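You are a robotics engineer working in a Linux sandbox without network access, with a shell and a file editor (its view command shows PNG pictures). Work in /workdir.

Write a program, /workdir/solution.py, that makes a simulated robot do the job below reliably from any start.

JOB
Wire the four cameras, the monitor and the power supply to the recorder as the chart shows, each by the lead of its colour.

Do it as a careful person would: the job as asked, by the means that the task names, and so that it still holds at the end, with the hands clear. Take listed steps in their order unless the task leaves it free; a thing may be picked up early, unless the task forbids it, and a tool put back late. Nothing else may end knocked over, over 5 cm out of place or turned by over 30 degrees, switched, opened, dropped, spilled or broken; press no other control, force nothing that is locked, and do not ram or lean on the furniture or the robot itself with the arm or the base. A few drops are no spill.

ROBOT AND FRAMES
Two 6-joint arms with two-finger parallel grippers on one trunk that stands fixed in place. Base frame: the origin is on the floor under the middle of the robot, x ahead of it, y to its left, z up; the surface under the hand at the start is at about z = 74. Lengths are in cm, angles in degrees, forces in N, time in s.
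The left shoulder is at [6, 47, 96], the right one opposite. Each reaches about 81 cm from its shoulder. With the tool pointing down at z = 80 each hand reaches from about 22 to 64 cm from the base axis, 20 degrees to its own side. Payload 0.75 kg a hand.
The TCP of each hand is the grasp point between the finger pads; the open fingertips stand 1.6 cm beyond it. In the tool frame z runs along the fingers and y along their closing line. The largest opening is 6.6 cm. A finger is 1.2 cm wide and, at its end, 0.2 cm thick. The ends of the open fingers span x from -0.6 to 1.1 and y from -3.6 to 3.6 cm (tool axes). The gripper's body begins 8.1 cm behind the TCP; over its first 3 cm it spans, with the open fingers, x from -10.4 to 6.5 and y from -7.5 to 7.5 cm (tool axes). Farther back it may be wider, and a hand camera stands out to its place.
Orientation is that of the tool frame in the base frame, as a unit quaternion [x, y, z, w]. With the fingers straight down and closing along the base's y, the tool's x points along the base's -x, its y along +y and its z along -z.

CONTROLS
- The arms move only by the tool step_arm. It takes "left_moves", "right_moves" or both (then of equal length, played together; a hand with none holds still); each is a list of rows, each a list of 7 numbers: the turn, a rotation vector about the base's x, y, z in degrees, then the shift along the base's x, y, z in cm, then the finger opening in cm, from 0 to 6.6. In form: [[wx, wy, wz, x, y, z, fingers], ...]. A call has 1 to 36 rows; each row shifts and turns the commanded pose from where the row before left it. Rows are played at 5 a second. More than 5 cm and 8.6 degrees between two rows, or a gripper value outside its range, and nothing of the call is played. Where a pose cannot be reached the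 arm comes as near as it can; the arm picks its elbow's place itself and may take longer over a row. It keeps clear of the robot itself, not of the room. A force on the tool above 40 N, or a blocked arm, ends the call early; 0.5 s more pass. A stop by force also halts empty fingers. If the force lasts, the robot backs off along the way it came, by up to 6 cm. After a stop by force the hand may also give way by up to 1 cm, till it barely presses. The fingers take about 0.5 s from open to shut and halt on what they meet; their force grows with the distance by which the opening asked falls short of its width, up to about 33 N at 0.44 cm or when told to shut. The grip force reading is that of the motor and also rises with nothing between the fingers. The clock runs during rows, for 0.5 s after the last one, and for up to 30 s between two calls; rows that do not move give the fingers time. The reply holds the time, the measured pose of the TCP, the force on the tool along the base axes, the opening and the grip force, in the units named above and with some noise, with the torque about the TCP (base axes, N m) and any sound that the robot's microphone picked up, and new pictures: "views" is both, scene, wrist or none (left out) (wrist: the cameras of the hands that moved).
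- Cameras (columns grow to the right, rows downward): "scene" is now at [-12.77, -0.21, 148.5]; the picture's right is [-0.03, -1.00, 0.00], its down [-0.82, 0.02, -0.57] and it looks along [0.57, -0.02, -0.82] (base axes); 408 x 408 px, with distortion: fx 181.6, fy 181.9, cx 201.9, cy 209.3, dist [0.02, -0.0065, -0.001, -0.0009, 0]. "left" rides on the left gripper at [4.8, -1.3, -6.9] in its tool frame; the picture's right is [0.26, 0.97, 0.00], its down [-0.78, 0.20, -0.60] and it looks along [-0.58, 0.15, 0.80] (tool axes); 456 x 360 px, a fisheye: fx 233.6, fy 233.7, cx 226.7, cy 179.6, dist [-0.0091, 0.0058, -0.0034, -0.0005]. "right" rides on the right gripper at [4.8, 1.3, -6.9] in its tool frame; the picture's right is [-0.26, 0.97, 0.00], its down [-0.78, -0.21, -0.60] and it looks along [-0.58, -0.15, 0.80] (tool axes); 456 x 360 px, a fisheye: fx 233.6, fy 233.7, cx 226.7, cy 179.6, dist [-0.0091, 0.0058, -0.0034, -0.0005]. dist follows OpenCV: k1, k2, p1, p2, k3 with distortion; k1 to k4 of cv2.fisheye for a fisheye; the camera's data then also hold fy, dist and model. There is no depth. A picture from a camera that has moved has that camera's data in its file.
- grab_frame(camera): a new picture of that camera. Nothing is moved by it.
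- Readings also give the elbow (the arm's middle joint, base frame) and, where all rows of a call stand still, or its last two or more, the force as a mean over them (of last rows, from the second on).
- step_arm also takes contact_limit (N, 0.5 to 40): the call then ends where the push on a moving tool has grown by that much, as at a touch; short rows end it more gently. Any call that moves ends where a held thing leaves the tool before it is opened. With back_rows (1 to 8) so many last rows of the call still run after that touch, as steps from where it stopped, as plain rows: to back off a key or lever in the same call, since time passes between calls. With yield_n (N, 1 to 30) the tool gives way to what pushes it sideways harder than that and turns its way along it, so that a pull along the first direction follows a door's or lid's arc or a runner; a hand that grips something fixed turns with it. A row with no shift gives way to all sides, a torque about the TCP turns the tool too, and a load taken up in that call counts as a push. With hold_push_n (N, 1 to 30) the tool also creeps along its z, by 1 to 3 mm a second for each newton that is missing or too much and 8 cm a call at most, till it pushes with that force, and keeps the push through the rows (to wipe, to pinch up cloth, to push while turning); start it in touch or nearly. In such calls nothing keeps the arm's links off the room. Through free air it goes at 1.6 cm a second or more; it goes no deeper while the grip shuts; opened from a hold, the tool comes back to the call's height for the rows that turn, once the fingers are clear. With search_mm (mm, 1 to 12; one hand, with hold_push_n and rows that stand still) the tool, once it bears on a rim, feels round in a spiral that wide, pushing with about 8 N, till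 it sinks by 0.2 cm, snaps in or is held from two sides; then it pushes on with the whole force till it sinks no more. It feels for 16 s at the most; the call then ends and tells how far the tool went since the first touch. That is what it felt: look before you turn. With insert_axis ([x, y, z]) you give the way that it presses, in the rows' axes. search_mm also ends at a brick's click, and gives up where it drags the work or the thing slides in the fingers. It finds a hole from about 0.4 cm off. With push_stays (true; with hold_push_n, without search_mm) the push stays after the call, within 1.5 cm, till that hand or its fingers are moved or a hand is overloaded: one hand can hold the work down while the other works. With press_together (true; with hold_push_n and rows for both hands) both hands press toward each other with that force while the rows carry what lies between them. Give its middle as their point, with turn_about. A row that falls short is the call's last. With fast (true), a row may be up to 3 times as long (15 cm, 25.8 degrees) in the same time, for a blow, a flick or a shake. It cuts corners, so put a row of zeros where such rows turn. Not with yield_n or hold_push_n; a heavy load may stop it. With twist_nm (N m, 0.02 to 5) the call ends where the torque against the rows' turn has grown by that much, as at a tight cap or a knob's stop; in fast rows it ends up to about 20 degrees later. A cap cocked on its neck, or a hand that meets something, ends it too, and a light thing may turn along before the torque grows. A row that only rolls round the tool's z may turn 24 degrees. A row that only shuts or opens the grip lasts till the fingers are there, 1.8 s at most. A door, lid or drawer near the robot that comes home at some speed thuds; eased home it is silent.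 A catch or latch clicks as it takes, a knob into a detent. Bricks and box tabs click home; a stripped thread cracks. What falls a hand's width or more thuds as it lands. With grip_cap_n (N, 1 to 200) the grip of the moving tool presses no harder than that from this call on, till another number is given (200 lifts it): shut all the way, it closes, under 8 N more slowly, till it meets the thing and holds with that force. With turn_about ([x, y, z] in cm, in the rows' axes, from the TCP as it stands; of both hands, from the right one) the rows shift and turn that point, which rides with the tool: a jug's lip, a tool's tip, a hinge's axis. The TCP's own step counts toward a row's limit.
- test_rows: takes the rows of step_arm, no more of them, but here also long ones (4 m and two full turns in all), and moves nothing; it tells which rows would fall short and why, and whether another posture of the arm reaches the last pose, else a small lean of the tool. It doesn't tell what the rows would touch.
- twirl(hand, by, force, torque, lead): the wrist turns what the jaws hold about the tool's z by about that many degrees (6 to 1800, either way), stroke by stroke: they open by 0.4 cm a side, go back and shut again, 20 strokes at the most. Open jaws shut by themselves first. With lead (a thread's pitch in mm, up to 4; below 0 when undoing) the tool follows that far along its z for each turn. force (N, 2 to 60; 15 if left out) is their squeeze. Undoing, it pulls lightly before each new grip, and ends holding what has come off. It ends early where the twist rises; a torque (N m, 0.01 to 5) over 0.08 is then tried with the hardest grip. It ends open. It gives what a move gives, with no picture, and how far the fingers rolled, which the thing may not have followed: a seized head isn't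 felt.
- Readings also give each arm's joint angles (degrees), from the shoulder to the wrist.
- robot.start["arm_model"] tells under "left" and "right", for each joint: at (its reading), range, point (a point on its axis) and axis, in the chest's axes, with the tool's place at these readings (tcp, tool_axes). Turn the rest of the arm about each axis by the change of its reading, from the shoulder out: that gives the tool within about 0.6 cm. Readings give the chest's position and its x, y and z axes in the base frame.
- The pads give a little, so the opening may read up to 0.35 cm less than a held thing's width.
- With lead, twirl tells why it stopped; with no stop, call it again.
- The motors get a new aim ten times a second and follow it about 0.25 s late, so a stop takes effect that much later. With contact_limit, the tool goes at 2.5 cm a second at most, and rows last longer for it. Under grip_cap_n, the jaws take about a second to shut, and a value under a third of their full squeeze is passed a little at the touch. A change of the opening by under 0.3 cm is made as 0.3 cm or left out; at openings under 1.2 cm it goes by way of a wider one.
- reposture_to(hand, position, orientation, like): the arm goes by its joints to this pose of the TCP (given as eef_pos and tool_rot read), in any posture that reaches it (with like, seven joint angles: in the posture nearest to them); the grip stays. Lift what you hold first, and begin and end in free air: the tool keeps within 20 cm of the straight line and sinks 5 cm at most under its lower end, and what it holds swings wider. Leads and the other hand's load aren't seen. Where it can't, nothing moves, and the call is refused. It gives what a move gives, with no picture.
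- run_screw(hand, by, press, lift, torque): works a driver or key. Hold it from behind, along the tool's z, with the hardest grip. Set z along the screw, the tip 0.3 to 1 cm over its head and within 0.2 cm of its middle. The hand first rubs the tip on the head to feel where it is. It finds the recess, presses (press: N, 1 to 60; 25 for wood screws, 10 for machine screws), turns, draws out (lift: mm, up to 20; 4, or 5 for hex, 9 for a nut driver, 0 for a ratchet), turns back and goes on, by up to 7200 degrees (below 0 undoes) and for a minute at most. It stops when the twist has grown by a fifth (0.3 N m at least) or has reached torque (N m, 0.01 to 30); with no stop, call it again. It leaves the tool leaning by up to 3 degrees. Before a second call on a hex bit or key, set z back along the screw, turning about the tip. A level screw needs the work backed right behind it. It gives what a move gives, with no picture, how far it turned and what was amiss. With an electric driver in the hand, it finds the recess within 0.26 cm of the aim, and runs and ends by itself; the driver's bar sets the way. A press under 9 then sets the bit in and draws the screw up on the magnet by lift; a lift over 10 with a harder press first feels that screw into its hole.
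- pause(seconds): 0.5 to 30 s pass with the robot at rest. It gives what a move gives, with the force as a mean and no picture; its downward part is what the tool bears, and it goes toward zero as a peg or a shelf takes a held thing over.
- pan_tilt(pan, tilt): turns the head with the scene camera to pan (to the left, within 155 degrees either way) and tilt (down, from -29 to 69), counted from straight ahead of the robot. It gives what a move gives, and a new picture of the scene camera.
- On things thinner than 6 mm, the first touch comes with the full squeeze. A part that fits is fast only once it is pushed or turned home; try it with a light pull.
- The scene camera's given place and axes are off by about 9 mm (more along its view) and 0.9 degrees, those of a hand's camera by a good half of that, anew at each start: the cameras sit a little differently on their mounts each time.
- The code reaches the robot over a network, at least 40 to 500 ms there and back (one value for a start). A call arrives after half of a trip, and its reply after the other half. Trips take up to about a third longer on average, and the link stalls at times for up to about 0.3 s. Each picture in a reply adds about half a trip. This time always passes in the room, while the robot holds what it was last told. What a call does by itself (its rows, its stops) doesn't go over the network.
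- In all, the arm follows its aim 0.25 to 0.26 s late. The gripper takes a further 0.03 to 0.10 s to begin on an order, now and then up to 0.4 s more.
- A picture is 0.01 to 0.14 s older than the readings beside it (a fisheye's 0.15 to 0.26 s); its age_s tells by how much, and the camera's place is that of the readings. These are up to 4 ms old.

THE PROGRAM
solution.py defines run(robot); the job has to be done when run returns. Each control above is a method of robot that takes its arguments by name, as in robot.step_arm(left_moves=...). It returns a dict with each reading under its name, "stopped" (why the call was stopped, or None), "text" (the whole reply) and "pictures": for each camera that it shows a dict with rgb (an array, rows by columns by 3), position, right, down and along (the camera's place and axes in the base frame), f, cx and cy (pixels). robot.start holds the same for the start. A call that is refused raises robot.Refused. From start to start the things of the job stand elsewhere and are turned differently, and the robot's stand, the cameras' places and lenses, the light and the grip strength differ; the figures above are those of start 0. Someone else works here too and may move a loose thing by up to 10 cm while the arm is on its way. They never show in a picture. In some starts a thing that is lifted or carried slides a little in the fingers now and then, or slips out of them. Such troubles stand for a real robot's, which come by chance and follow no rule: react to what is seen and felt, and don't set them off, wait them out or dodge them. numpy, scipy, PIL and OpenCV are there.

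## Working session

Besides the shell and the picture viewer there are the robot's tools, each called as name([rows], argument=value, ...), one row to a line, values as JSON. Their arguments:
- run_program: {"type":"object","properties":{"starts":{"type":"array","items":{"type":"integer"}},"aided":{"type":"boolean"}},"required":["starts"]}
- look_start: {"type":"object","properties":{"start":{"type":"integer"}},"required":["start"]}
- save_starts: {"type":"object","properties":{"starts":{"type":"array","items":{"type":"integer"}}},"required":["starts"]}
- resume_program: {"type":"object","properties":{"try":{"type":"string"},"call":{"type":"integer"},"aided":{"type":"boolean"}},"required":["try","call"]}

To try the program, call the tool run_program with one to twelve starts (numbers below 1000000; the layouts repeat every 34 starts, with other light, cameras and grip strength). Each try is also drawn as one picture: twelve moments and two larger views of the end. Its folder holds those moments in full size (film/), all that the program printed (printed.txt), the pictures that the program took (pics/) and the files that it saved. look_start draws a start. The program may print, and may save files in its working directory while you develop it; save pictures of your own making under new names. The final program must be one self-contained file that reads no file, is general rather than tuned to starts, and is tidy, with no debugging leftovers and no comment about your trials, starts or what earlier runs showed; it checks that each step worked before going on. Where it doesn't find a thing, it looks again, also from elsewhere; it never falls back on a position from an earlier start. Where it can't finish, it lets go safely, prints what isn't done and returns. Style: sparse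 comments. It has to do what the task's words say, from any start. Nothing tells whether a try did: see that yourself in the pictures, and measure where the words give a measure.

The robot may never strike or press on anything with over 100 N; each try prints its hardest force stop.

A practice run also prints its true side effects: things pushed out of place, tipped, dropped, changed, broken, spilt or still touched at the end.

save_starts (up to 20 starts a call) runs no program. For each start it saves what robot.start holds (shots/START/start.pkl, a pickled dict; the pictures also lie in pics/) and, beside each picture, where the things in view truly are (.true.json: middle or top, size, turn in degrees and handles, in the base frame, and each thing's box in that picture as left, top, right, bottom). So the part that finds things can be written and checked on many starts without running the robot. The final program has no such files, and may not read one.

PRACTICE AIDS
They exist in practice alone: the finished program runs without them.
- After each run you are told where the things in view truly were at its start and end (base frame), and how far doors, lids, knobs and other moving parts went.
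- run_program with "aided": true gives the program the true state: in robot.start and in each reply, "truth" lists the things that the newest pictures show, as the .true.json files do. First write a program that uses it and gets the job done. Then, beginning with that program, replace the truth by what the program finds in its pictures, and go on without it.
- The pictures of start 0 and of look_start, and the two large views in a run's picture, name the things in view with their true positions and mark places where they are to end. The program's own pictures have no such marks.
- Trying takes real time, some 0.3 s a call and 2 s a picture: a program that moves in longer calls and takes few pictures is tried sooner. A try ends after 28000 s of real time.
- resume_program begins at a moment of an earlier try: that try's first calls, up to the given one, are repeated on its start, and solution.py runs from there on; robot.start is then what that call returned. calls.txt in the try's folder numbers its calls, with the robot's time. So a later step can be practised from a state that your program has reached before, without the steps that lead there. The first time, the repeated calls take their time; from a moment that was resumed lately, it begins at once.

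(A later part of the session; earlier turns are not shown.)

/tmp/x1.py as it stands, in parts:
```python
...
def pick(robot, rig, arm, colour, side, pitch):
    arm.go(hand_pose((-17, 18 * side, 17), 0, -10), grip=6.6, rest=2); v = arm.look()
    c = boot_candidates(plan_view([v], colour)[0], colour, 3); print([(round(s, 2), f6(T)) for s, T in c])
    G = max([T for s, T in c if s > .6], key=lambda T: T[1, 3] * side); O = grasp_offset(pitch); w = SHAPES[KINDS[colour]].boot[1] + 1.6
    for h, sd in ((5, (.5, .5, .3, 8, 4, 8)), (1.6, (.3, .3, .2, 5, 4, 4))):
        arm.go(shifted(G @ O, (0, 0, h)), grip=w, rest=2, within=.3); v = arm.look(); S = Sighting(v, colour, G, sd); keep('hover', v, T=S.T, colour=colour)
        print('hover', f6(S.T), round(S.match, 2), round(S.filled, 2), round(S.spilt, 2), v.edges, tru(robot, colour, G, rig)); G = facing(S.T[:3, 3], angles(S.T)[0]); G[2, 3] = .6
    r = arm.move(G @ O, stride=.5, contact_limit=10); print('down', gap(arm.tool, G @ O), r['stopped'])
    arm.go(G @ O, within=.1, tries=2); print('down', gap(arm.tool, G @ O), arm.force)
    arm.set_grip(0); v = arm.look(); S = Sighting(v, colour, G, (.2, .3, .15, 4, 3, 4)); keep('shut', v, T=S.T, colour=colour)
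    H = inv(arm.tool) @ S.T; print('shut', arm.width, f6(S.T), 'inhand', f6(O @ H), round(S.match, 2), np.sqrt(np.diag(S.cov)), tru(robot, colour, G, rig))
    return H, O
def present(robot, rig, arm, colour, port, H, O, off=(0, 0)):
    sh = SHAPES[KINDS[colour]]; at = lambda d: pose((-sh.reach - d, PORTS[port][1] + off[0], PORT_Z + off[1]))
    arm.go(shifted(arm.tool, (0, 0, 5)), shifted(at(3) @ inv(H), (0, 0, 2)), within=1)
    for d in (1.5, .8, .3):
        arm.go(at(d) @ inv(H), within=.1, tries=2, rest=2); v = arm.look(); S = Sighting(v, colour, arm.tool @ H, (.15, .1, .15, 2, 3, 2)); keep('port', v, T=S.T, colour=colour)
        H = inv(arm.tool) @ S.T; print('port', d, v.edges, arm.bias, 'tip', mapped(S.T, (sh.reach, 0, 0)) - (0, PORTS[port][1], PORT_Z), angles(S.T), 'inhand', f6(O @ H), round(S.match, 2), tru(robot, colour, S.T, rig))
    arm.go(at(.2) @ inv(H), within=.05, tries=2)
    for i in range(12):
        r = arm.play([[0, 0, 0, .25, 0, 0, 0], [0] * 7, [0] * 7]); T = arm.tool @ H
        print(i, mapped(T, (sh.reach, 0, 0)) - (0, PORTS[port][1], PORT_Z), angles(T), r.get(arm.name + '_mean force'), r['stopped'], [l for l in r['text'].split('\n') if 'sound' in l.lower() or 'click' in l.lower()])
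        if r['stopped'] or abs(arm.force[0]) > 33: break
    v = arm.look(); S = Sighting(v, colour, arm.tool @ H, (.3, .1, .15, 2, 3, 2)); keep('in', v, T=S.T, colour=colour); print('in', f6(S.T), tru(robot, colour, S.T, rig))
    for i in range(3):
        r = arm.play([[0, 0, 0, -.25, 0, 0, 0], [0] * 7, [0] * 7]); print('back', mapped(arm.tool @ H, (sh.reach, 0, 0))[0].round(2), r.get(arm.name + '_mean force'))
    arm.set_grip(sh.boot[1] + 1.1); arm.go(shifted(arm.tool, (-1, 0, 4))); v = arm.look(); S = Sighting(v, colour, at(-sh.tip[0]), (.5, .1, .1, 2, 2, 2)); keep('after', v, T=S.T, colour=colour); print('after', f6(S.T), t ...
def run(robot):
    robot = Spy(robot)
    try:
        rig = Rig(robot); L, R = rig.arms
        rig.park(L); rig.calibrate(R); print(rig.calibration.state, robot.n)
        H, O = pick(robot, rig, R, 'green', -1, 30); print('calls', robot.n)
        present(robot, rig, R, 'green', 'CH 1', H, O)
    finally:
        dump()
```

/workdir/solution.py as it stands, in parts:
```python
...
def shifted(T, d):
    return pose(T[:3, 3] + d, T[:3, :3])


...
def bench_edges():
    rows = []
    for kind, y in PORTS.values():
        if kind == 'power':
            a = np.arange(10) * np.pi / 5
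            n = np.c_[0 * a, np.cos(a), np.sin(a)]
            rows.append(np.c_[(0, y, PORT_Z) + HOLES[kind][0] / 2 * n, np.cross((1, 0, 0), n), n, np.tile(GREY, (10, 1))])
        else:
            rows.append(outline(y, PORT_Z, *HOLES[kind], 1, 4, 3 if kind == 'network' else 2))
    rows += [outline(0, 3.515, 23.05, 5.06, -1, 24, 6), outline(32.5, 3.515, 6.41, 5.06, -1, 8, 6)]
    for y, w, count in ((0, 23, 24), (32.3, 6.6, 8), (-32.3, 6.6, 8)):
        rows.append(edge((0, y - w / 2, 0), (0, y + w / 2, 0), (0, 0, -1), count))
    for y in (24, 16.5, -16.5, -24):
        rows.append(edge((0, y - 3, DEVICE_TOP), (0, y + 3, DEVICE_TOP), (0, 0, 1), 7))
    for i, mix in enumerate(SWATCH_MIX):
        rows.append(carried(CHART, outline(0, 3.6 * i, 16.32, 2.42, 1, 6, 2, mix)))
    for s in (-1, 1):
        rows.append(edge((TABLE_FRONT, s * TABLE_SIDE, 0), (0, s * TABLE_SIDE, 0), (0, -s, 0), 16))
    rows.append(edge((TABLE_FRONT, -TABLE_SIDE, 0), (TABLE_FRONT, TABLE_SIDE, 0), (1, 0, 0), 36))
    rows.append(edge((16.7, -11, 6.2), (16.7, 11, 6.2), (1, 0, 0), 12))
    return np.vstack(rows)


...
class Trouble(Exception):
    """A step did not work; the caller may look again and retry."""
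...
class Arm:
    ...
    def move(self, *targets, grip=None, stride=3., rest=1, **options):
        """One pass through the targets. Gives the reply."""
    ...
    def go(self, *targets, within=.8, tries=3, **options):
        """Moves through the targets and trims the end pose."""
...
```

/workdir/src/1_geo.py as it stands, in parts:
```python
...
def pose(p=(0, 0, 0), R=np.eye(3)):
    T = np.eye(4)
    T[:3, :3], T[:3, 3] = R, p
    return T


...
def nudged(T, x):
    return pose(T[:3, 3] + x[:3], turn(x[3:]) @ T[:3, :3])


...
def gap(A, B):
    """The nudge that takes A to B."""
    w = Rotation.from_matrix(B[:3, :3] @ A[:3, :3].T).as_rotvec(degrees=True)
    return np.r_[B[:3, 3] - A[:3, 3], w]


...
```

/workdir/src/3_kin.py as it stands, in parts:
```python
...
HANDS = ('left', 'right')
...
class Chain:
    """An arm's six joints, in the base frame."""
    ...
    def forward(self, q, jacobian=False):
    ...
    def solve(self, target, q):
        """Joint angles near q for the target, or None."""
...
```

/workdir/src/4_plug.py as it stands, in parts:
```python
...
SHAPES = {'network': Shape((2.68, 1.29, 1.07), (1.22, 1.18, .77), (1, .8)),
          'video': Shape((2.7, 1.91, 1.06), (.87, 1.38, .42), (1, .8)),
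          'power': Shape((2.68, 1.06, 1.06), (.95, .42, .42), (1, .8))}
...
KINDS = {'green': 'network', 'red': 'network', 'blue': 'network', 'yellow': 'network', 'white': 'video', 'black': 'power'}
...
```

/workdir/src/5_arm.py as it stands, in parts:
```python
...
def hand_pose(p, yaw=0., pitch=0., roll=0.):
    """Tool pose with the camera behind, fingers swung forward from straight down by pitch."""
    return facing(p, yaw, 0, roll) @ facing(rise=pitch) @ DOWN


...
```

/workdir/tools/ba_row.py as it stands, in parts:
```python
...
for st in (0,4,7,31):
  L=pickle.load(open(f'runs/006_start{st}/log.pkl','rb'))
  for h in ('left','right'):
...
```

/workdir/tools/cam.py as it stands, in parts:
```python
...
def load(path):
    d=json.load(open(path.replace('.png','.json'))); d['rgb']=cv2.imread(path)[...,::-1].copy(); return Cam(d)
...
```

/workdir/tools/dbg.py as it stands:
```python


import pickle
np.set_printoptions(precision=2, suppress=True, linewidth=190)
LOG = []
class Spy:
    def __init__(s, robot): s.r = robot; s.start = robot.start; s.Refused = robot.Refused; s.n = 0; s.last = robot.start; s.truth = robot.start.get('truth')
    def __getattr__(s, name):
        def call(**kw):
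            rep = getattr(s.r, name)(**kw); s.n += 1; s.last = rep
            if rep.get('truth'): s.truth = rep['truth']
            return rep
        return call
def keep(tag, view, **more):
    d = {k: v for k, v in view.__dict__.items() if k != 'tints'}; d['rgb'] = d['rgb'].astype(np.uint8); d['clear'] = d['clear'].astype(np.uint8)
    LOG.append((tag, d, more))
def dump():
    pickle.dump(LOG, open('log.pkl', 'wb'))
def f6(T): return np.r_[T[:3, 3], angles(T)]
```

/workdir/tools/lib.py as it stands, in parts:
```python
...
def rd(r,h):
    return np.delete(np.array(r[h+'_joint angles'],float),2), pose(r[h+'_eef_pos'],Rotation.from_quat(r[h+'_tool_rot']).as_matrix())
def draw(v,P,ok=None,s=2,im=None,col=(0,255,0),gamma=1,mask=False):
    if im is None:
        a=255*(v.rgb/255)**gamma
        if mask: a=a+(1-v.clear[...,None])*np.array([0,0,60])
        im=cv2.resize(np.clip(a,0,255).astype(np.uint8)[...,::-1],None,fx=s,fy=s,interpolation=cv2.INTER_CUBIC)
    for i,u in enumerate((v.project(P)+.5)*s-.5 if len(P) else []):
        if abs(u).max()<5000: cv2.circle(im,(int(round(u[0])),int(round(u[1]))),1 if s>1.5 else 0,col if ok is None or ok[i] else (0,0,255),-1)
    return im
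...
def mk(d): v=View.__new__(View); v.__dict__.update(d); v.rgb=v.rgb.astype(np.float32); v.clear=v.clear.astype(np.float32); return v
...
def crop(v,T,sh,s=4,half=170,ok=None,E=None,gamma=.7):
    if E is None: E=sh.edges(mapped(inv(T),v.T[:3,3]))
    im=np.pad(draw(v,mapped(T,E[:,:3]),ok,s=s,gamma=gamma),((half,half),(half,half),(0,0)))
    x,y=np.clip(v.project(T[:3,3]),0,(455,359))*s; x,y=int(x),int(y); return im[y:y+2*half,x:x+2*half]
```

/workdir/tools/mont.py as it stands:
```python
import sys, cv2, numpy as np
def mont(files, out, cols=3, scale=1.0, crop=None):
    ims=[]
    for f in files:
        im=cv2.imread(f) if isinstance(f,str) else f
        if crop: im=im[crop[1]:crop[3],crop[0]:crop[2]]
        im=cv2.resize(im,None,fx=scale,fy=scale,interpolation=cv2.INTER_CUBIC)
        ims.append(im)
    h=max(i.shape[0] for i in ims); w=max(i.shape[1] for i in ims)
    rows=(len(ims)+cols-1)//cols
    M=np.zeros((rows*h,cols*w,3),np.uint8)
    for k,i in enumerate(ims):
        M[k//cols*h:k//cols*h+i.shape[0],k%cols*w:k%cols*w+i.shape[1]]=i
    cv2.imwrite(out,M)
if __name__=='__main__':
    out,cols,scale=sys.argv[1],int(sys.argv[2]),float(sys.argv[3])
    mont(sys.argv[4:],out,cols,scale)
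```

run_program(starts=[0], aided=true)

```text
start 0: the program ran to its end; ended at 67 s after 51 calls; force stops 0; side effects: none; picture: runs/007_start0/film.png
truly, at the start (base frame, cm): green network lead middle [26.2, -1.2, 74.3]; green network plug middle [25.8, 21.1, 74.6], turned 1.0 degrees; green network plug middle [26.5, -23.4, 74.6], turned -179.0 degrees; white video lead middle [30.1, -0.5, 74.3]; white video plug middle [30.1, 21.6, 74.6], turned 0.0 degrees; white video plug middle [30.1, -22.6, 74.6], turned 180.0 degrees; red network lead middle [42.4, 1.0, 74.4]; red network plug middle [37.2, 22.6, 74.6], turned 12.0 degrees; red network plug middle [48.6, -20.3, 74.7], turned -161.0 degrees; blue network lead middle [42.8, -18.9, 74.5]; blue network plug middle [36.1, 2.3, 74.6], turned 19.0 degrees; blue network plug middle [48.2, -40.5, 74.6], turned -169.0 degrees; black power lead middle [42.4, -11.6, 74.5]; black power plug middle [48.6, 9.4, 74.7], turned -23.0 degrees; black power plug middle [40.6, -33.3, 74.6], turned -179.0 degrees; yellow network lead middle [46.5, -5.8, 74.3]
truly, at the end (base frame, cm): green network lead middle [25.9, 1.5, 74.4]; green network plug middle [25.8, 23.4, 74.6], turned -8.0 degrees; green network plug middle [31.8, -19.8, 74.7], turned -155.0 degrees; white video lead middle [30.1, -0.5, 74.3]; white video plug middle [30.1, 21.6, 74.6], turned 0.0 degrees; white video plug middle [30.1, -22.6, 74.6], turned 180.0 degrees; red network lead middle [42.4, 1.0, 74.4]; red network plug middle [37.2, 22.6, 74.6], turned 12.0 degrees; red network plug middle [48.6, -20.3, 74.7], turned -161.0 degrees; blue network lead middle [42.8, -18.9, 74.5]; blue network plug middle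 [36.1, 2.3, 74.6], turned 19.0 degrees; blue network plug middle [48.2, -40.5, 74.6], turned -169.0 degrees; black power lead middle [42.4, -11.6, 74.5]; black power plug middle [48.6, 9.4, 74.7], turned -23.0 degrees; black power plug middle [40.6, -33.3, 74.6], turned -179.0 degrees; yellow network lead middle [46.5, -5.8, 74.3]
[ 1.66  1.27 -0.24  0.03 -0.04  0.02  0.    0.    0.    0.    0.    0.    0.39  0.19  0.13  0.05 -3.58  0.17] 5
[(0.96, array([-23.5, -16.7,   0.6, -90. ,  -0. ,   0. ])), (0.5, array([-23.5 , -15.05,   0.6 ,  80.  ,  -0.  ,   0.  ]))]
hover [-23.33 -16.89   0.59 -89.33   1.36  -0.99] 0.85 1.0 0.0 0 [26.5, -23.4, 74.6] -89.0 90
hover [-23.39 -16.98   0.57 -89.62   1.25  -1.25] 0.76 1.0 0.0 0 [26.5, -23.4, 74.6] -89.0 90
down [-0.02 -0.05  0.01 -0.2  -0.08 -0.12] None
down [-0.03 -0.04  0.01 -0.2  -0.08 -0.12] [-2.4  0.2  5.1]
shut 1.3 [-23.36 -16.99   0.59 -88.18   1.61   0.07] inhand [-0.05 -0.06 -0.01  1.21  1.64 -0.06] 0.7 [0.09 0.02 0.05 1.84 0.71 0.76] [26.5, -23.4, 74.6] -89.0 90
calls 18
port 1.5 126 [-0.02 -0.03  0.03 -0.   -0.   -0.04] tip [-1.49  0.1   0.12] [0.04 0.28 0.44] inhand [-0.05 -0.04 -0.01  1.18  1.65 -0.  ] 0.1 [31.8, -19.8, 74.7] -65.0 86
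port 0.8 130 [-0.01 -0.03  0.03  0.01 -0.01 -0.02] tip [-0.91  0.16 -0.1 ] [0.34 0.35 0.44] inhand [-0.1   0.   -0.05  1.25  1.81  0.39] 0.2 [31.8, -19.8, 74.7] -65.0 86
port 0.3 144 [ 0.   -0.03  0.02  0.    0.08 -0.02] tip [-0.03  0.04  0.14] [-0.62 -0.64 -0.02] inhand [0.02 0.05 0.04 0.5  1.29 0.17] 0.3 [31.8, -19.8, 74.7] -65.0 86
0 [-0.33 -0.07 -0.6 ] [ 0.12 -0.19 -0.67] [-4.17, -5.93, -1.15] None []
1 [-0.06 -0.05 -0.32] [ 0.21 -0.16 -0.36] [-6.59, -9.27, -0.2] None []
2 [0.34 0.06 0.1 ] [ 0.17  0.24 -0.01] [-7.93, -10.77, 1.77] None []
3 [0.64 0.13 0.26] [0.06 0.27 0.01] [-10.25, -14.37, 2.23] None []
4 [0.87 0.09 0.31] [0.19 0.29 0.08] [-10.8, -14.42, 2.7] None []
5 [1.18 0.08 0.26] [0.19 0.32 0.07] [-10.79, -14.68, 2.82] None []
6 [1.41 0.05 0.32] [ 0.04  0.34 -0.02] [-10.58, -14.71, 2.72] None []
7 [1.61 0.07 0.31] [ 0.04  0.36 -0.03] [-10.81, -14.14, 2.77] None []
8 [1.9  0.07 0.22] [ 0.15  0.39 -0.07] [-10.79, -14.49, 2.91] None []
9 [2.14 0.12 0.28] [ 0.14  0.42 -0.08] [-11.81, -15.52, 3.12] None []
10 [2.18 0.25 0.21] [ 0.24  0.19 -0.11] [-13.86, -16.48, 3.01] None []
11 [2.2  0.29 0.2 ] [ 0.06  0.09 -0.31] [-16.77, -19.05, 4.41] None []
in [-0.38  5.65  3.77  0.21 -0.14 -0.23] [31.8, -19.8, 74.7] -65.0 86
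back 2.15 [3.12, 5.87, 2.27]
back 2.07 [6.04, 8.34, -0.86]
back 2.03 [10.09, 13.03, -1.36]
after [-1.5   5.43  3.6  -0.5   1.84 -0.14] [31.8, -19.8, 74.7] -65.0 86
```

```bash
cd /workdir; sed -n 12,26p runs/007_start0/calls.txt | cut -c1-220; cat > /tmp/show.py <<'EOF'
exec(open('/workdir/tools/lib.py').read())
L=pickle.load(open(sys.argv[1]+'/log.pkl','rb')); idx=eval(sys.argv[2]) if len(sys.argv)>2 else range(len(L)); ims=[]
for i in idx:
    tag,d,m=L[i]; v=mk(d)
    if 'T' in m: im=crop(v,m['T'],SHAPES[KINDS[m['colour']]],3,150).copy()
    else: im=cv2.resize(draw(v,[],s=1),(300,237))
    cv2.putText(im,f'{i} {tag}',(3,14),0,.5,(0,255,255)); ims.append(im)
mont(ims,'v/a.png',5)
EOF
cp /tmp/show.py tools/show.py; python3 tools/show.py runs/007_start0 'range(5)'; ls runs/007_start0/film
```

```text
12 20.2 s grab_frame
13 22.0 s step_arm
14 22.2 s grab_frame
15 24.1 s step_arm
16 25.2 s step_arm
17 26.4 s step_arm
18 26.6 s grab_frame
19 29.4 s step_arm
20 31.9 s step_arm
21 33.2 s step_arm
22 34.5 s step_arm
23 34.7 s grab_frame
24 36.2 s step_arm
25 37.5 s step_arm
26 37.6 s grab_frame
00_0s.png
01_5s.png
02_11s.png
03_24s.png
04_29s.png
05_34s.png
06_40s.png
07_46s.png
08_51s.png
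09_61s.png
10_66s.png
11_67s.png
```

View /workdir/v/a.png

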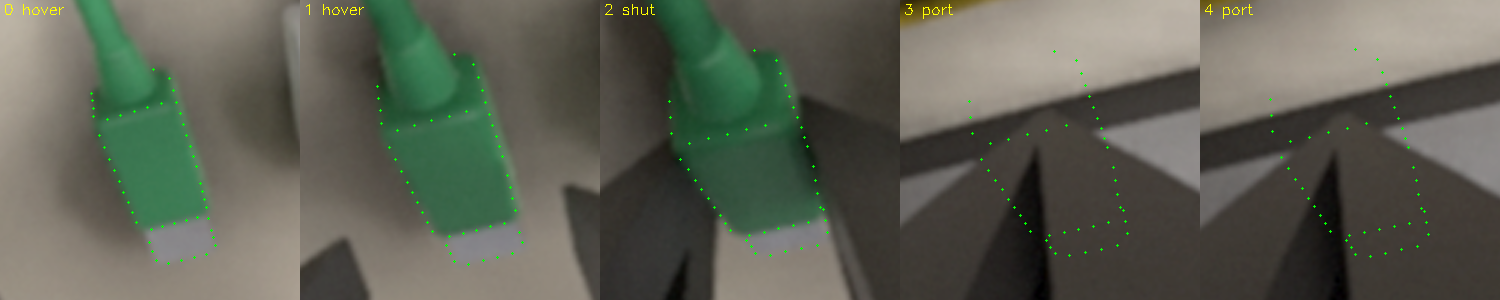

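```bash
cd /workdir; python3 -c "
import cv2; print(cv2.imread('runs/007_start0/film/03_24s.png').shape)"; python3 tools/mont.py v/a.png 3 1 runs/007_start0/film/0[345]*.png
```

```text
(400, 640, 3)
```

View /workdir/v/a.png

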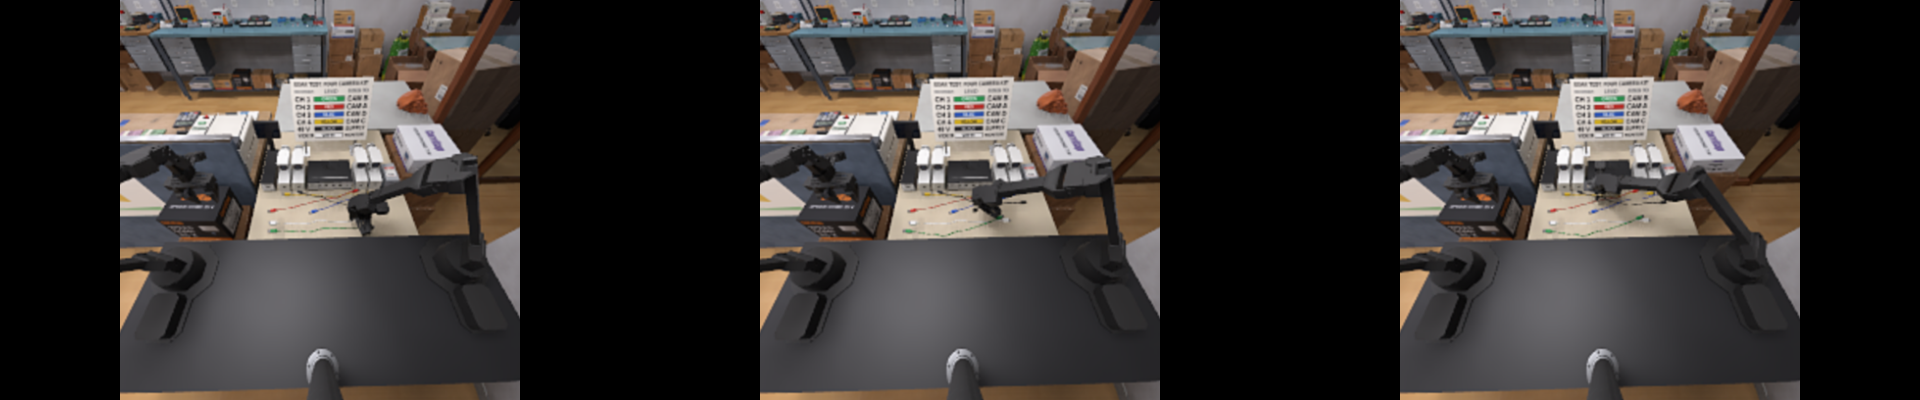

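```bash
cd /workdir; python3 - <<'EOF'
p='tools/dbg.py'; s=open(p).read()
s=s.replace("s.n += 1; s.last = rep","s.n += 1; s.last = rep\n            CALLS.append((name, kw, {k: v for k, v in rep.items() if k != 'pictures'}))\n            if rep.get('stopped') and LOUD: print('  stop', s.n, rep['stopped'][:150])")
s=s.replace("LOG = []","LOG = []; CALLS = []; LOUD = True").replace("    pickle.dump(LOG, open('log.pkl', 'wb'))","    pickle.dump(LOG, open('log.pkl', 'wb')); pickle.dump(CALLS, open('calls.pkl', 'wb'))")
s=s.replace("s.truth = robot.start.get('truth')","s.truth = robot.start.get('truth'); CALLS.append(('start', {}, {k: v for k, v in robot.start.items() if k != 'pictures'}))")
open(p,'w').write(s)
p='/tmp/x1.py'; s=open(p).read()
s=s.replace('''    arm.go(shifted(arm.tool, (0, 0, 5)), shifted(at(3) @ inv(H), (0, 0, 2)), within=1)
    for d in (1.5, .8, .3):
        arm.go(at(d) @ inv(H), within=.1, tries=2, rest=2);''','''    arm.move(shifted(arm.tool, (0, 0, 5)), at(6) @ inv(H), at(3.5) @ inv(H), stride=2)
    if arm.width < .5: raise Trouble('lost')
    for d in (2.2, 1.2, .4):
        arm.move(at(d) @ inv(H), stride=.5, rest=2);''').replace("    arm.go(at(.2) @ inv(H), within=.05, tries=2)\n","    arm.move(at(0) @ inv(H), stride=.5)\n").replace("range(12)","range(10)").replace("[0, 0, 0, .25, 0, 0, 0]","[0, 0, 0, .3, 0, 0, 0]").replace("> 33","> 36")
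s=s.replace('''        H, O = pick(robot, rig, R, 'green', -1, 30); print('calls', robot.n)
        present(robot, rig, R, 'green', 'CH 1', H, O)
''','''        for _ in range(2):
            try:
                H, O = pick(robot, rig, R, 'green', -1, 30); print('calls', robot.n)
                present(robot, rig, R, 'green', 'CH 1', H, O); break
            except Trouble as e: print(e)
''').replace("print([(round(s, 2), f6(T)) for s, T in c])","pass")
open(p,'w').write(s)
EOF
cat src/[1-5]*.py tools/dbg.py /tmp/x1.py > solution.py; python3 -c "import solution"
```

```text
(no output)
```

run_program(starts=[34], aided=true)

```text
start 34: the program ran to its end; ended at 63 s after 37 calls; force stops 1, the hardest at 40 N; side effects: none; picture: runs/008_start34/film.png
truly, at the start (base frame, cm): green network lead middle [26.2, -1.2, 74.3]; green network plug middle [25.9, 21.1, 74.6], turned 1.0 degrees; green network plug middle [26.5, -23.4, 74.6], turned -179.0 degrees; white video lead middle [30.1, -0.5, 74.3]; white video plug middle [30.1, 21.5, 74.6], turned 0.0 degrees; white video plug middle [30.1, -22.6, 74.6], turned 180.0 degrees; red network lead middle [42.4, 1.0, 74.4]; red network plug middle [37.2, 22.6, 74.6], turned 12.0 degrees; red network plug middle [48.6, -20.4, 74.7], turned -161.0 degrees; blue network lead middle [42.8, -18.9, 74.5]; blue network plug middle [36.1, 2.2, 74.6], turned 19.0 degrees; blue network plug middle [48.2, -40.5, 74.6], turned -169.0 degrees; black power lead middle [42.4, -11.6, 74.5]; black power plug middle [48.6, 9.4, 74.7], turned -23.0 degrees; black power plug middle [40.6, -33.3, 74.6], turned -179.0 degrees; yellow network lead middle [46.5, -5.8, 74.3]
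truly, at the end (base frame, cm): green network lead middle [29.4, 7.7, 74.7]; green network plug middle [24.2, 26.3, 74.6], turned -11.0 degrees; green network plug middle [47.2, -1.7, 75.0], turned -95.0 degrees; white video lead middle [30.1, -0.5, 74.3]; white video plug middle [30.1, 21.5, 74.6], turned 0.0 degrees; white video plug middle [30.1, -22.6, 74.6], turned 180.0 degrees; red network lead middle [42.4, 1.0, 74.4]; red network plug middle [37.2, 22.6, 74.6], turned 12.0 degrees; red network plug middle [48.6, -20.4, 74.7], turned -161.0 degrees; blue network lead middle [42.8, -18.9, 74.5]; blue network plug middle [36.1, 2.2, 74.6], turned 19.0 degrees; blue network plug middle [48.2, -40.5, 74.6], turned -169.0 degrees; black power lead middle [42.4, -11.6, 74.5]; black power plug middle [48.7, 9.4, 74.7], turned -23.0 degrees; black power plug middle [40.5, -33.3, 74.6], turned -179.0 degrees; yellow network lead middle [46.5, -5.8, 74.3]
[ 1.89 -0.78 -0.22  0.05 -0.03  0.43  0.    0.    0.    0.    0.    0.    1.37  0.32 -0.06  0.65 -3.56 -0.12] 5
hover [-23.38 -16.96   0.65 -89.4   -0.15   1.14] 0.9 1.0 0.0 0 [26.5, -23.4, 74.6] -89.0 90
hover [-23.35 -16.99   0.64 -90.22   0.83  -1.44] 0.79 1.0 0.0 0 [26.5, -23.4, 74.6] -89.0 90
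down [ 0.12  0.06 -0.06 -0.22  0.03 -0.39] None
down [ 0.08  0.09  0.07  0.49 -0.19  0.01] [-5.  -7.2  3.6]
shut 1.29 [-23.4  -16.95   0.67 -89.5    1.25  -0.46] inhand [-0.19 -0.01  0.1   0.73  0.58 -0.22] 0.7 [0.08 0.02 0.04 1.62 0.58 0.71] [26.5, -23.4, 74.6] -89.0 90
calls 18
port 2.2 124 [ 0.02 -0.06  0.06  0.07  0.12 -0.03] tip [-2.05  0.07  0.18] [-0.89 -1.25  0.49] inhand [-0.26 -0.    0.15  0.1  -0.25  0.  ] 0.96 [45.5, -1.0, 77.9] -1.0 90
port 1.2 142 [-0.01 -0.02  0.03  0.03  0.12 -0.05] tip [-1.24 -0.15 -0.05] [-0.11 -0.35 -0.26] inhand [-0.28  0.01  0.16 -0.03 -0.45  0.03] 1.0 [46.4, -1.3, 77.7] 0.0 91
port 0.4 142 [ 0.   -0.02  0.04 -0.01  0.09 -0.13] tip [-0.42  0.04 -0.06] [ 0.22  0.11 -0.31] inhand [-0.3   0.    0.17  0.47 -0.38 -0.19] 1.0 [47.2, -1.2, 77.6] 0.0 91
0 [-0.11  0.15 -0.06] [ 0.18  0.03 -0.34] [-12.22, -15.0, 4.85] None []
1 [-0.03  0.14 -0.14] [ 0.07  0.01 -0.31] [-16.48, -19.26, 6.21] None []
2 [-0.02  0.15 -0.15] [-0.43 -0.31 -0.41] [-21.44, -23.7, 9.3] None []
  stop 30 stopped in row 3 (right hand): the force on the tool passed its limit at 40 N (the readings are from after the stop); the commanded pose is now the me
3 [-0.05  0.12 -0.15] [-0.75 -0.55 -0.69] [-26.23, -27.57, 11.12] stopped in row 3 (right hand): the force on the tool passed its limit at 40 N (the readings are from after the stop); the commanded pose is now the measured one []
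in [-2.61  5.57  3.49 -1.39  0.04 -0.31] [47.6, -1.0, 77.6] -2.0 91
back -0.08 [3.78, 5.29, -0.32]
back -0.39 [7.38, 10.26, -1.58]
back -0.88 [9.32, 13.3, -4.1]
after [-1.36  5.46  3.55 -1.1  -0.54 -0.28] [47.2, -1.7, 75.0] -5.0 84
```

```bash
cd /workdir; cat > /tmp/t11.py <<'EOF'
exec(open('/workdir/tools/lib.py').read())
C=pickle.load(open('runs/008_start34/calls.pkl','rb')); s=C[0][2]; h='right'; ch=Chain(s,h)
q,cmd=rd(s,h); print(C[30][2]['text'][:600])
for i,(name,kw,r) in enumerate(C[:34]):
    if name!='step_arm' or h+'_moves' not in kw: continue
    for row in kw[h+'_moves']: cmd=nudged(cmd,np.r_[row[3:6],row[:3]])
    q0=q; q,T=rd(r,h); q=ch.solve(T,q)
    if r['stopped']: cmd=T
    qc=ch.solve(cmd,q); J=ch.forward(q,True)[1]
    F=np.array(r.get(h+'_mean force',r[h+'_wrist_force'])); tau=J[:3].T@F*180/np.pi/100+J[3:].T@r[h+'_torque']
    print('%2d'%i,'dq',(q-q0).round(1),'lag',qc-q,'tau',-tau)
print(q)
EOF
python3 /tmp/t11.py
```

```text
t: 53.0
left_eef_pos: [26.85, 40.08, 98.43]
left_tool_rot: [0.0, 1.0, -0.004, -0.001]
left_wrist_force: [0.6, -0.4, 1.1]
left_mean force: [1.46, -1.04, 0.31]
left_torque: [0.06, 0.17, 0.02]
left_grip_width: 6.61
left_grip_force: 0.1
left_joint angles: [18.0, -24.8, 0.0, 128.9, 0.5, 75.8, 17.8]
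left_elbow: [-0.81, 49.19, 125.7]
right_eef_pos: [48.07, -2.34, 78.67]
right_tool_rot: [0.022, 0.967, -0.036, 0.253]
right_wrist_force: [-6.4, -8.2, 1.1]
right_mean force: [-26.23, -27.57, 11.12]
right_torque: [0.19, -0.16, 0.1]
right_grip_width: 1.29
right_grip_force: 33.0
right_joint angles: [55.1, 57.
 2 dq [ 12.   -9.   33.9 -11.4 -32.7  18.5] lag [-0.12 -0.19  0.02  0.08 -0.23 -0.05] tau [-0.1  -0.32  2.72  0.1   1.64 -0.03]
 4 dq [ -1.7  18.3  -5.  -23.7 -15.2  19.4] lag [-0.15  0.78 -0.89  0.07 -0.04  0.29] tau [ 0.56 -0.08 -2.39 -0.33 -1.49 -0.05]
 6 dq [-12.6  -7.9  -8.2  40.8  37.4 -41.1] lag [-0.04 -0.29 -0.54  0.13 -0.09 -0.13] tau [ 0.01 -1.77 -0.76  0.14  0.71 -0.  ]
 8 dq [ 22.9  15.6   0.9 -23.4   2.9 123.1] lag [-0.33  0.3  -0.1   0.61 -1.37 -0.09] tau [ 0.56 -0.23 -2.71 -0.12 -1.46 -0.01]
 9 dq [-0.3  0.3  0.2  1.2 -2.3  0.1] lag [-0.65  0.15  0.65  0.8  -1.64 -0.37] tau [-0.14  1.14  0.65  0.24 -0.42  0.01]
10 dq [-0.4  0.   0.5  0.4 -0.1 -0.2] lag [-0.53 -0.03  0.83  0.62 -1.81 -0.41] tau [-0.2   1.13  0.87  0.16 -0.24 -0.03]
12 dq [-0.   4.1  0.9 -1.  -5.6  0.9] lag [-0.58  0.21  0.63  0.43 -1.61 -0.39] tau [-0.12  1.24  0.68  0.15 -0.11 -0.  ]
14 dq [-0.2  2.3  0.  -0.3 -1.9  1. ] lag [-0.6   0.62  0.04  0.52 -1.33 -0.2 ] tau [-0.03  1.09 -0.08  0.   -0.82  0.  ]
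15 dq [-0.1  0.5 -0.3  0.1  0.4  0.1] lag [-0.6   0.56 -0.24  0.49 -1.34 -0.19] tau [ 0.29  0.35 -2.2  -0.09 -1.43  0.03]
16 dq [ 0.1  0.2 -0.4 -0.   0.4  0. ] lag [-0.67  0.27 -0.1   0.49 -1.73 -0.2 ] tau [ 0.34 -0.38 -3.02 -0.35 -1.6   0.03]
17 dq [-0.   0.  -0.1 -0.   0.  -0. ] lag [-0.65  0.23 -0.05  0.5  -1.74 -0.18] tau [ 0.22  0.2  -2.42 -0.4  -1.5   0.01]
19 dq [ -0.1  17.9 -44.7 -13.5 -11.9 -84. ] lag [-0.2   0.92 -2.38  0.95  1.04 -0.77] tau [ 0.86 -1.7  -4.06 -0.44 -2.67  0.04]
20 dq [-0.8  0.9 -2.9 -0.3  0.5 -1.1] lag [-0.2   0.67 -1.74  0.41  0.72 -0.57] tau [ 1.36 -0.97 -3.76 -0.47 -2.79 -0.07]
22 dq [-0.5  0.8 -0.6 -1.3 -0.5 -0.7] lag [-0.12  0.7  -1.86  0.3   0.58 -0.36] tau [ 1.32 -0.83 -3.63 -0.44 -2.9  -0.06]
24 dq [-0.5  1.1 -2.1  0.1  0.2 -0.9] lag [-0.17  0.68 -1.97  0.47  0.63 -0.57] tau [ 1.47 -0.79 -3.55 -0.28 -2.99 -0.02]
26 dq [-0.2  0.5 -1.1  0.1  0.3 -0.5] lag [-0.41  0.53 -1.79  0.82  0.52 -0.66] tau [ 2.05 -1.28 -4.1  -0.2  -3.15  0.01]
27 dq [-0.   0.3 -0.5  0.3  0.4 -0.2] lag [-0.64  0.69 -2.15  0.72  0.37 -0.95] tau [ 0.84 -0.3  -3.88 -0.43 -3.41 -0.03]
28 dq [-0.1  0.2 -0.3  0.1  0.  -0. ] lag [-0.81  0.94 -2.82  0.85  0.61 -1.46] tau [ 0.72 -0.4  -5.03 -0.65 -4.34 -0.05]
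29 dq [ 0.   0.4 -1.   0.5  0.9 -0.1] lag [-1.06  0.98 -2.75  0.59 -0.02 -1.86] tau [ 0.47  0.37 -5.8  -0.79 -5.5  -0.14]
30 dq [ 0.   0.3 -0.7  0.3  0.8 -0.2] lag [0. 0. 0. 0. 0. 0.] tau [-0.21  0.48 -6.83 -1.08 -6.43 -0.02]
32 dq [ 0.  -0.   0.1 -0.   0.   0.2] lag [ 0.19 -0.35  0.69 -0.12 -0.22  0.27] tau [-0.44  0.79  1.6   0.14  1.07 -0.03]
33 dq [ 0.2 -0.1  0.7  0.  -0.3  0.3] lag [ 0.22 -0.62  0.76 -0.27 -0.19  0.42] tau [-0.84  1.06  2.9   0.24  2.13 -0.04]
[ 55.27  57.6   54.43 -31.3   58.71  72.18]
```

```bash
cd /workdir; cat > solution.py <<'EOF'
import numpy as np
def show(tag, r):
    t = [l for l in r['text'].split('\n') if not any(l.startswith(k) for k in ('left_', 'right_', 'chest', 'head', 't:', 'truth'))]
    tr = [(x['centre'], x['yaw'], x['tilt']) for x in r.get('truth') or [] if 'green' in x['name'] and 'plug' in x['name'] and x['centre'][0] > 40]
    print(tag, r['t'], r['right_eef_pos'], r['right_wrist_force'], r['right_grip_width'], tr, ' | '.join(t)[:500])
def run(robot):
    show('start', robot.start)
    Z = [0.] * 7
    show('search', robot.step_arm(right_moves=[Z] * 3, hold_push_n=20, search_mm=4, insert_axis=[1, 0, 0], views='wrist'))
    show('still', robot.step_arm(right_moves=[Z] * 3, views='none'))
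    for i in range(3): show('back', robot.step_arm(right_moves=[[0, 0, 0, -.2, 0, 0, 0], Z, Z], views='none'))
    show('open', robot.step_arm(right_moves=[[0] * 6 + [2.4]] * 3 + [[0, 0, 0, -.2, 0, 1, 2.4]] * 4 + [[0] * 6 + [2.4]] * 3, views='wrist'))
EOF
```

```text
(no output)
```

resume_program(try="008_start34", call=26, aided=true)

```text
start 34: the program ran to its end; ended at 61 s after 6 calls; force stops 1, the hardest at 40 N; side effects: none; picture: runs/009_start34/film.png
truly, at the start (base frame, cm): green network lead middle [26.2, -1.2, 74.3]; green network plug middle [25.9, 21.1, 74.6], turned 1.0 degrees; green network plug middle [26.5, -23.4, 74.6], turned -179.0 degrees; white video lead middle [30.1, -0.5, 74.3]; white video plug middle [30.1, 21.5, 74.6], turned 0.0 degrees; white video plug middle [30.1, -22.6, 74.6], turned 180.0 degrees; red network lead middle [42.4, 1.0, 74.4]; red network plug middle [37.2, 22.6, 74.6], turned 12.0 degrees; red network plug middle [48.6, -20.4, 74.7], turned -161.0 degrees; blue network lead middle [42.8, -18.9, 74.5]; blue network plug middle [36.1, 2.2, 74.6], turned 19.0 degrees; blue network plug middle [48.2, -40.5, 74.6], turned -169.0 degrees; black power lead middle [42.4, -11.6, 74.5]; black power plug middle [48.6, 9.4, 74.7], turned -23.0 degrees; black power plug middle [40.6, -33.3, 74.6], turned -179.0 degrees; yellow network lead middle [46.5, -5.8, 74.3]
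truly, at the end (base frame, cm): green network lead middle [30.3, 7.8, 75.2]; green network plug middle [24.2, 26.3, 74.6], turned -9.0 degrees; green network plug middle [48.2, -1.1, 77.7], turned -91.0 degrees; white video lead middle [30.1, -0.5, 74.3]; white video plug middle [30.1, 21.5, 74.6], turned 0.0 degrees; white video plug middle [30.1, -22.6, 74.6], turned 180.0 degrees; red network lead middle [42.4, 1.0, 74.4]; red network plug middle [37.2, 22.6, 74.6], turned 12.0 degrees; red network plug middle [48.6, -20.4, 74.7], turned -161.0 degrees; blue network lead middle [42.8, -18.9, 74.5]; blue network plug middle [36.1, 2.2, 74.6], turned 19.0 degrees; blue network plug middle [48.2, -40.5, 74.6], turned -169.0 degrees; black power lead middle [42.4, -11.6, 74.5]; black power plug middle [48.6, 9.4, 74.7], turned -23.0 degrees; black power plug middle [40.6, -33.3, 74.6], turned -179.0 degrees; yellow network lead middle [46.5, -5.8, 74.3]
start 46.9 [48.01, -2.42, 78.77] [-10.6, -15.4, 2.8] 1.29 [([47.5, -1.0, 77.7], -90.0, 91)] right joints allow a turn about the tool's z of: [100.0, -240.0]
search 51.0 [48.67, -2.37, 78.72] [5.3, 10.5, 4.6] 1.29 [([48.2, -1.1, 77.7], -92.0, 93)] right joints allow a turn about the tool's z of: [100.0, -240.0] | the right tool went since the first touch: [0.45, 0.04, 0.06] | stops so far: 1, the hardest at 40 N | stopped in row 3 (right hand): the force on the tool passed its limit at 40 N (the readings are from after the stop); the commanded pose is now the measured one
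still 52.8 [48.67, -2.37, 78.72] [3.8, 8.0, 2.7] 1.29 [([48.2, -1.1, 77.7], -92.0, 93)] right joints allow a turn about the tool's z of: [100.0, -240.0] | stops so far: 1, the hardest at 40 N
back 54.3 [48.67, -2.4, 78.71] [8.3, 13.4, 2.0] 1.29 [([48.2, -1.1, 77.7], -91.0, 93)] right joints allow a turn about the tool's z of: [100.0, -240.0] | stops so far: 1, the hardest at 40 N
back 55.8 [48.67, -2.42, 78.71] [10.3, 13.2, 0.4] 1.29 [([48.2, -1.1, 77.7], -91.0, 93)] right joints allow a turn about the tool's z of: [100.0, -240.0] | stops so far: 1, the hardest at 40 N
back 57.4 [48.67, -2.44, 78.72] [13.5, 15.9, -1.5] 1.29 [([48.2, -1.1, 77.7], -91.0, 93)] right joints allow a turn about the tool's z of: [100.0, -240.0] | stops so far: 1, the hardest at 40 N
open 60.5 [47.3, -2.27, 81.6] [12.1, 16.7, -6.5] 2.38 [([48.2, -1.1, 77.7], -91.0, 92)] right joints allow a turn about the tool's z of: [100.0, -240.0] | stops so far: 1, the hardest at 40 N
```

```bash
cd /workdir; ls runs/009_start34/pics; python3 tools/mont.py v/a.png 2 3 $(ls runs/009_start34/pics/*right.png | tail -2); python3 -c "
import cv2; a=cv2.imread('v/a.png'); cv2.imwrite('v/a.png',cv2.hconcat([a[100:800,350:1050],a[100:800,1368+350:1368+1050]]))"
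```

```text
035_right.json
035_right.png
042_right.json
042_right.png
```

View /workdir/v/a.png

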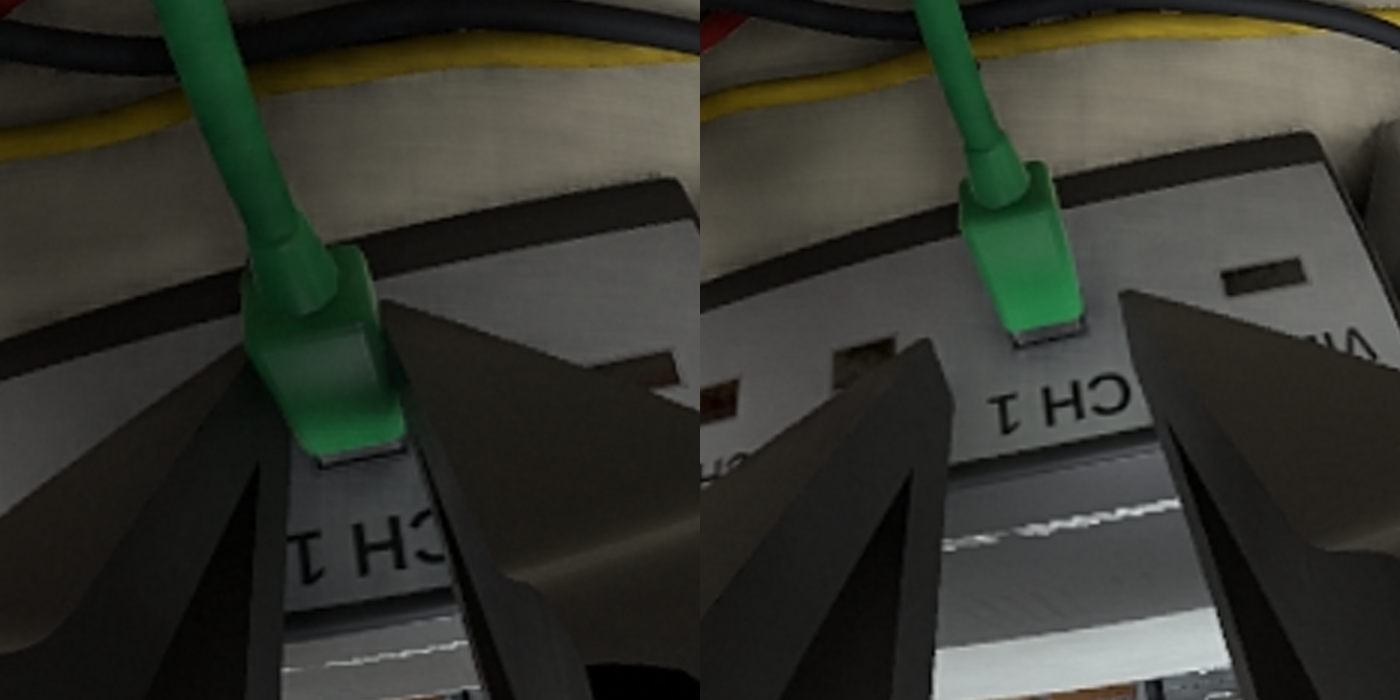

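```bash
cd /workdir; cat > solution.py <<'EOF'
import numpy as np
def show(tag, r):
    t = [l for l in r['text'].split('\n') if not any(l.startswith(k) for k in ('left_', 'right_', 'chest', 'head', 't:', 'truth', 'right joints', 'stops so'))]
    tr = [(x['centre'], x['yaw'], x['tilt']) for x in r.get('truth') or [] if 'green' in x['name'] and 'plug' in x['name'] and x['centre'][0] > 40]
    print(tag, r['t'], r['right_eef_pos'], r.get('right_mean force', r['right_wrist_force']), tr, ' | '.join(t)[:110])
    return r
def run(robot):
    Z = [0.] * 7
    r = show('search', robot.step_arm(right_moves=[Z] * 3, hold_push_n=9, search_mm=4, insert_axis=[1, 0, 0], views='wrist'))
    for i in range(9):
        r = show('push', robot.step_arm(right_moves=[[0, 0, 0, .3, 0, 0, 0], Z, Z], views='none'))
        if r['stopped']: break
    for d in (2.4, 3.0):
        r = show('shove', robot.step_arm(right_moves=[[0, 0, 0, d / 3, 0, 0, 0]] * 3, views='wrist'))
    for i in range(4): show('back', robot.step_arm(right_moves=[[0, 0, 0, -.3, 0, 0, 0], Z, Z], views='none'))
EOF
```

```text
(no output)
```

resume_program(try="008_start34", call=26, aided=true)

```text
start 34: the program ran to its end; ended at 67 s after 11 calls; force stops 4, the hardest at 45 N; side effects: kit lead green b is still touched; picture: runs/010_start34/film.png
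truly, at the start (base frame, cm): green network lead middle [26.2, -1.2, 74.3]; green network plug middle [25.9, 21.1, 74.6], turned 1.0 degrees; green network plug middle [26.5, -23.4, 74.6], turned -179.0 degrees; white video lead middle [30.1, -0.5, 74.3]; white video plug middle [30.1, 21.5, 74.6], turned 0.0 degrees; white video plug middle [30.1, -22.6, 74.6], turned 180.0 degrees; red network lead middle [42.4, 1.0, 74.4]; red network plug middle [37.2, 22.6, 74.6], turned 12.0 degrees; red network plug middle [48.6, -20.4, 74.7], turned -161.0 degrees; blue network lead middle [42.8, -18.9, 74.5]; blue network plug middle [36.1, 2.2, 74.6], turned 19.0 degrees; blue network plug middle [48.2, -40.5, 74.6], turned -169.0 degrees; black power lead middle [42.4, -11.6, 74.5]; black power plug middle [48.6, 9.4, 74.7], turned -23.0 degrees; black power plug middle [40.6, -33.3, 74.6], turned -179.0 degrees; yellow network lead middle [46.5, -5.8, 74.3]
truly, at the end (base frame, cm): green network lead middle [30.2, 7.9, 75.1]; green network plug middle [24.2, 26.3, 74.6], turned -9.0 degrees; green network plug middle [48.2, -1.0, 77.7], turned -94.0 degrees; white video lead middle [30.1, -0.5, 74.3]; white video plug middle [30.1, 21.5, 74.6], turned 0.0 degrees; white video plug middle [30.1, -22.6, 74.6], turned 180.0 degrees; red network lead middle [42.4, 1.0, 74.4]; red network plug middle [37.2, 22.6, 74.6], turned 12.0 degrees; red network plug middle [48.6, -20.4, 74.7], turned -161.0 degrees; blue network lead middle [42.8, -18.9, 74.5]; blue network plug middle [36.1, 2.2, 74.6], turned 19.0 degrees; blue network plug middle [48.2, -40.5, 74.6], turned -169.0 degrees; black power lead middle [42.4, -11.6, 74.5]; black power plug middle [48.6, 9.4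, 74.7], turned -23.0 degrees; yellow network lead middle [46.5, -5.8, 74.3]; yellow network plug middle [47.4, 16.4, 74.6], turned -2.0 degrees
search 51.2 [48.56, -2.4, 78.72] [-14.54, -13.37, 7.02] [([48.1, -1.1, 77.7], -91.0, 93)] the right tool went since the first touch: [0.31, 0.02, 0.05] | stopped in row 3 (right hand): the force on th
push 52.9 [48.55, -2.38, 78.73] [-12.97, -17.46, 1.57] [([48.1, -1.1, 77.7], -91.0, 93)] 
push 54.5 [48.54, -2.32, 78.76] [-18.47, -21.76, 4.64] [([48.1, -1.1, 77.7], -91.0, 93)] 
push 56.0 [48.54, -2.29, 78.76] [-21.88, -25.43, 6.53] [([48.1, -1.1, 77.7], -91.0, 92)] 
push 57.5 [48.52, -2.31, 78.8] [-26.8, -29.82, 9.39] [([48.1, -1.0, 77.7], -92.0, 92)] stopped in row 3 (right hand): the force on the tool passed its limit at 40 N (the readings are from after the
shove 59.0 [48.61, -2.21, 78.74] [8.9, 14.0, 1.6] [([48.2, -1.0, 77.7], -94.0, 93)] stopped in row 3 (right hand): the force on the tool passed its limit at 40 N (the readings are from after the
shove 60.7 [48.6, -2.14, 78.76] [5.3, 12.7, 3.7] [([48.2, -0.9, 77.7], -95.0, 93)] stopped in row 3 (right hand): the force on the tool passed its limit at 45 N (the readings are from after the
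back 62.5 [48.59, -2.19, 78.75] [12.14, 17.26, 0.51] [([48.2, -0.9, 77.7], -95.0, 93)] 
back 64.0 [48.62, -2.22, 78.75] [14.99, 19.29, -1.2] [([48.2, -1.0, 77.7], -94.0, 93)] 
back 65.6 [48.61, -2.27, 78.74] [16.31, 18.22, -3.89] [([48.2, -1.0, 77.7], -94.0, 94)] 
back 67.1 [48.6, -2.3, 78.74] [20.03, 22.74, -3.26] [([48.2, -1.0, 77.7], -94.0, 94)]
```

```bash
cd /workdir
cat > /tmp/x2.py <<'EOF'
def run(robot):
    robot = Spy(robot); rng = np.random.default_rng(1)
    ch = {h: Chain(robot.start, h) for h in HANDS}; q = {}; cmd = {}
    for h in HANDS:
        cmd[h] = pose(robot.start[h + '_eef_pos'], Rotation.from_quat(robot.start[h + '_tool_rot']).as_matrix()); q[h] = ch[h].solve(cmd[h], ch[h].at.copy())
    def to(Q, n):
        M = {}
        for h in HANDS:
            rows = []
            for s in np.arange(1, n + 1) / n:
                T = ch[h].forward(q[h] + s * (Q[h] - q[h])); g = gap(cmd[h], T); cmd[h] = T; rows.append([*map(float, g[3:]), *map(float, g[:3]), 3.])
            M[h + '_moves'] = rows + [[0.] * 6 + [3.]] * 2; q[h] = Q[h]
        robot.step_arm(views='none', **M)
    try:
        for pl, pr in ((((40, 36, 88), 15), ((45, -2, 88), 30)), (((45, 4, 88), 40), ((45, -24, 88), 25))):
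            Q0 = {h: ch[h].solve(hand_pose(p[0], 0, p[1]), q[h]) for h, p in zip(HANDS, (pl, pr))}; print(Q0)
            to(Q0, 16)
            for i in range(36):
                to({h: q[h] + .25 * (Q0[h] - q[h]) + rng.normal(size=6) * np.array([.6, .6, 1.3, 1, 1, 1]) for h in HANDS}, 2)
    finally:
        dump()
EOF
cat src/[1-5]*.py tools/dbg.py /tmp/x2.py > solution.py; python3 -c "import solution"
```

```text
(no output)
```

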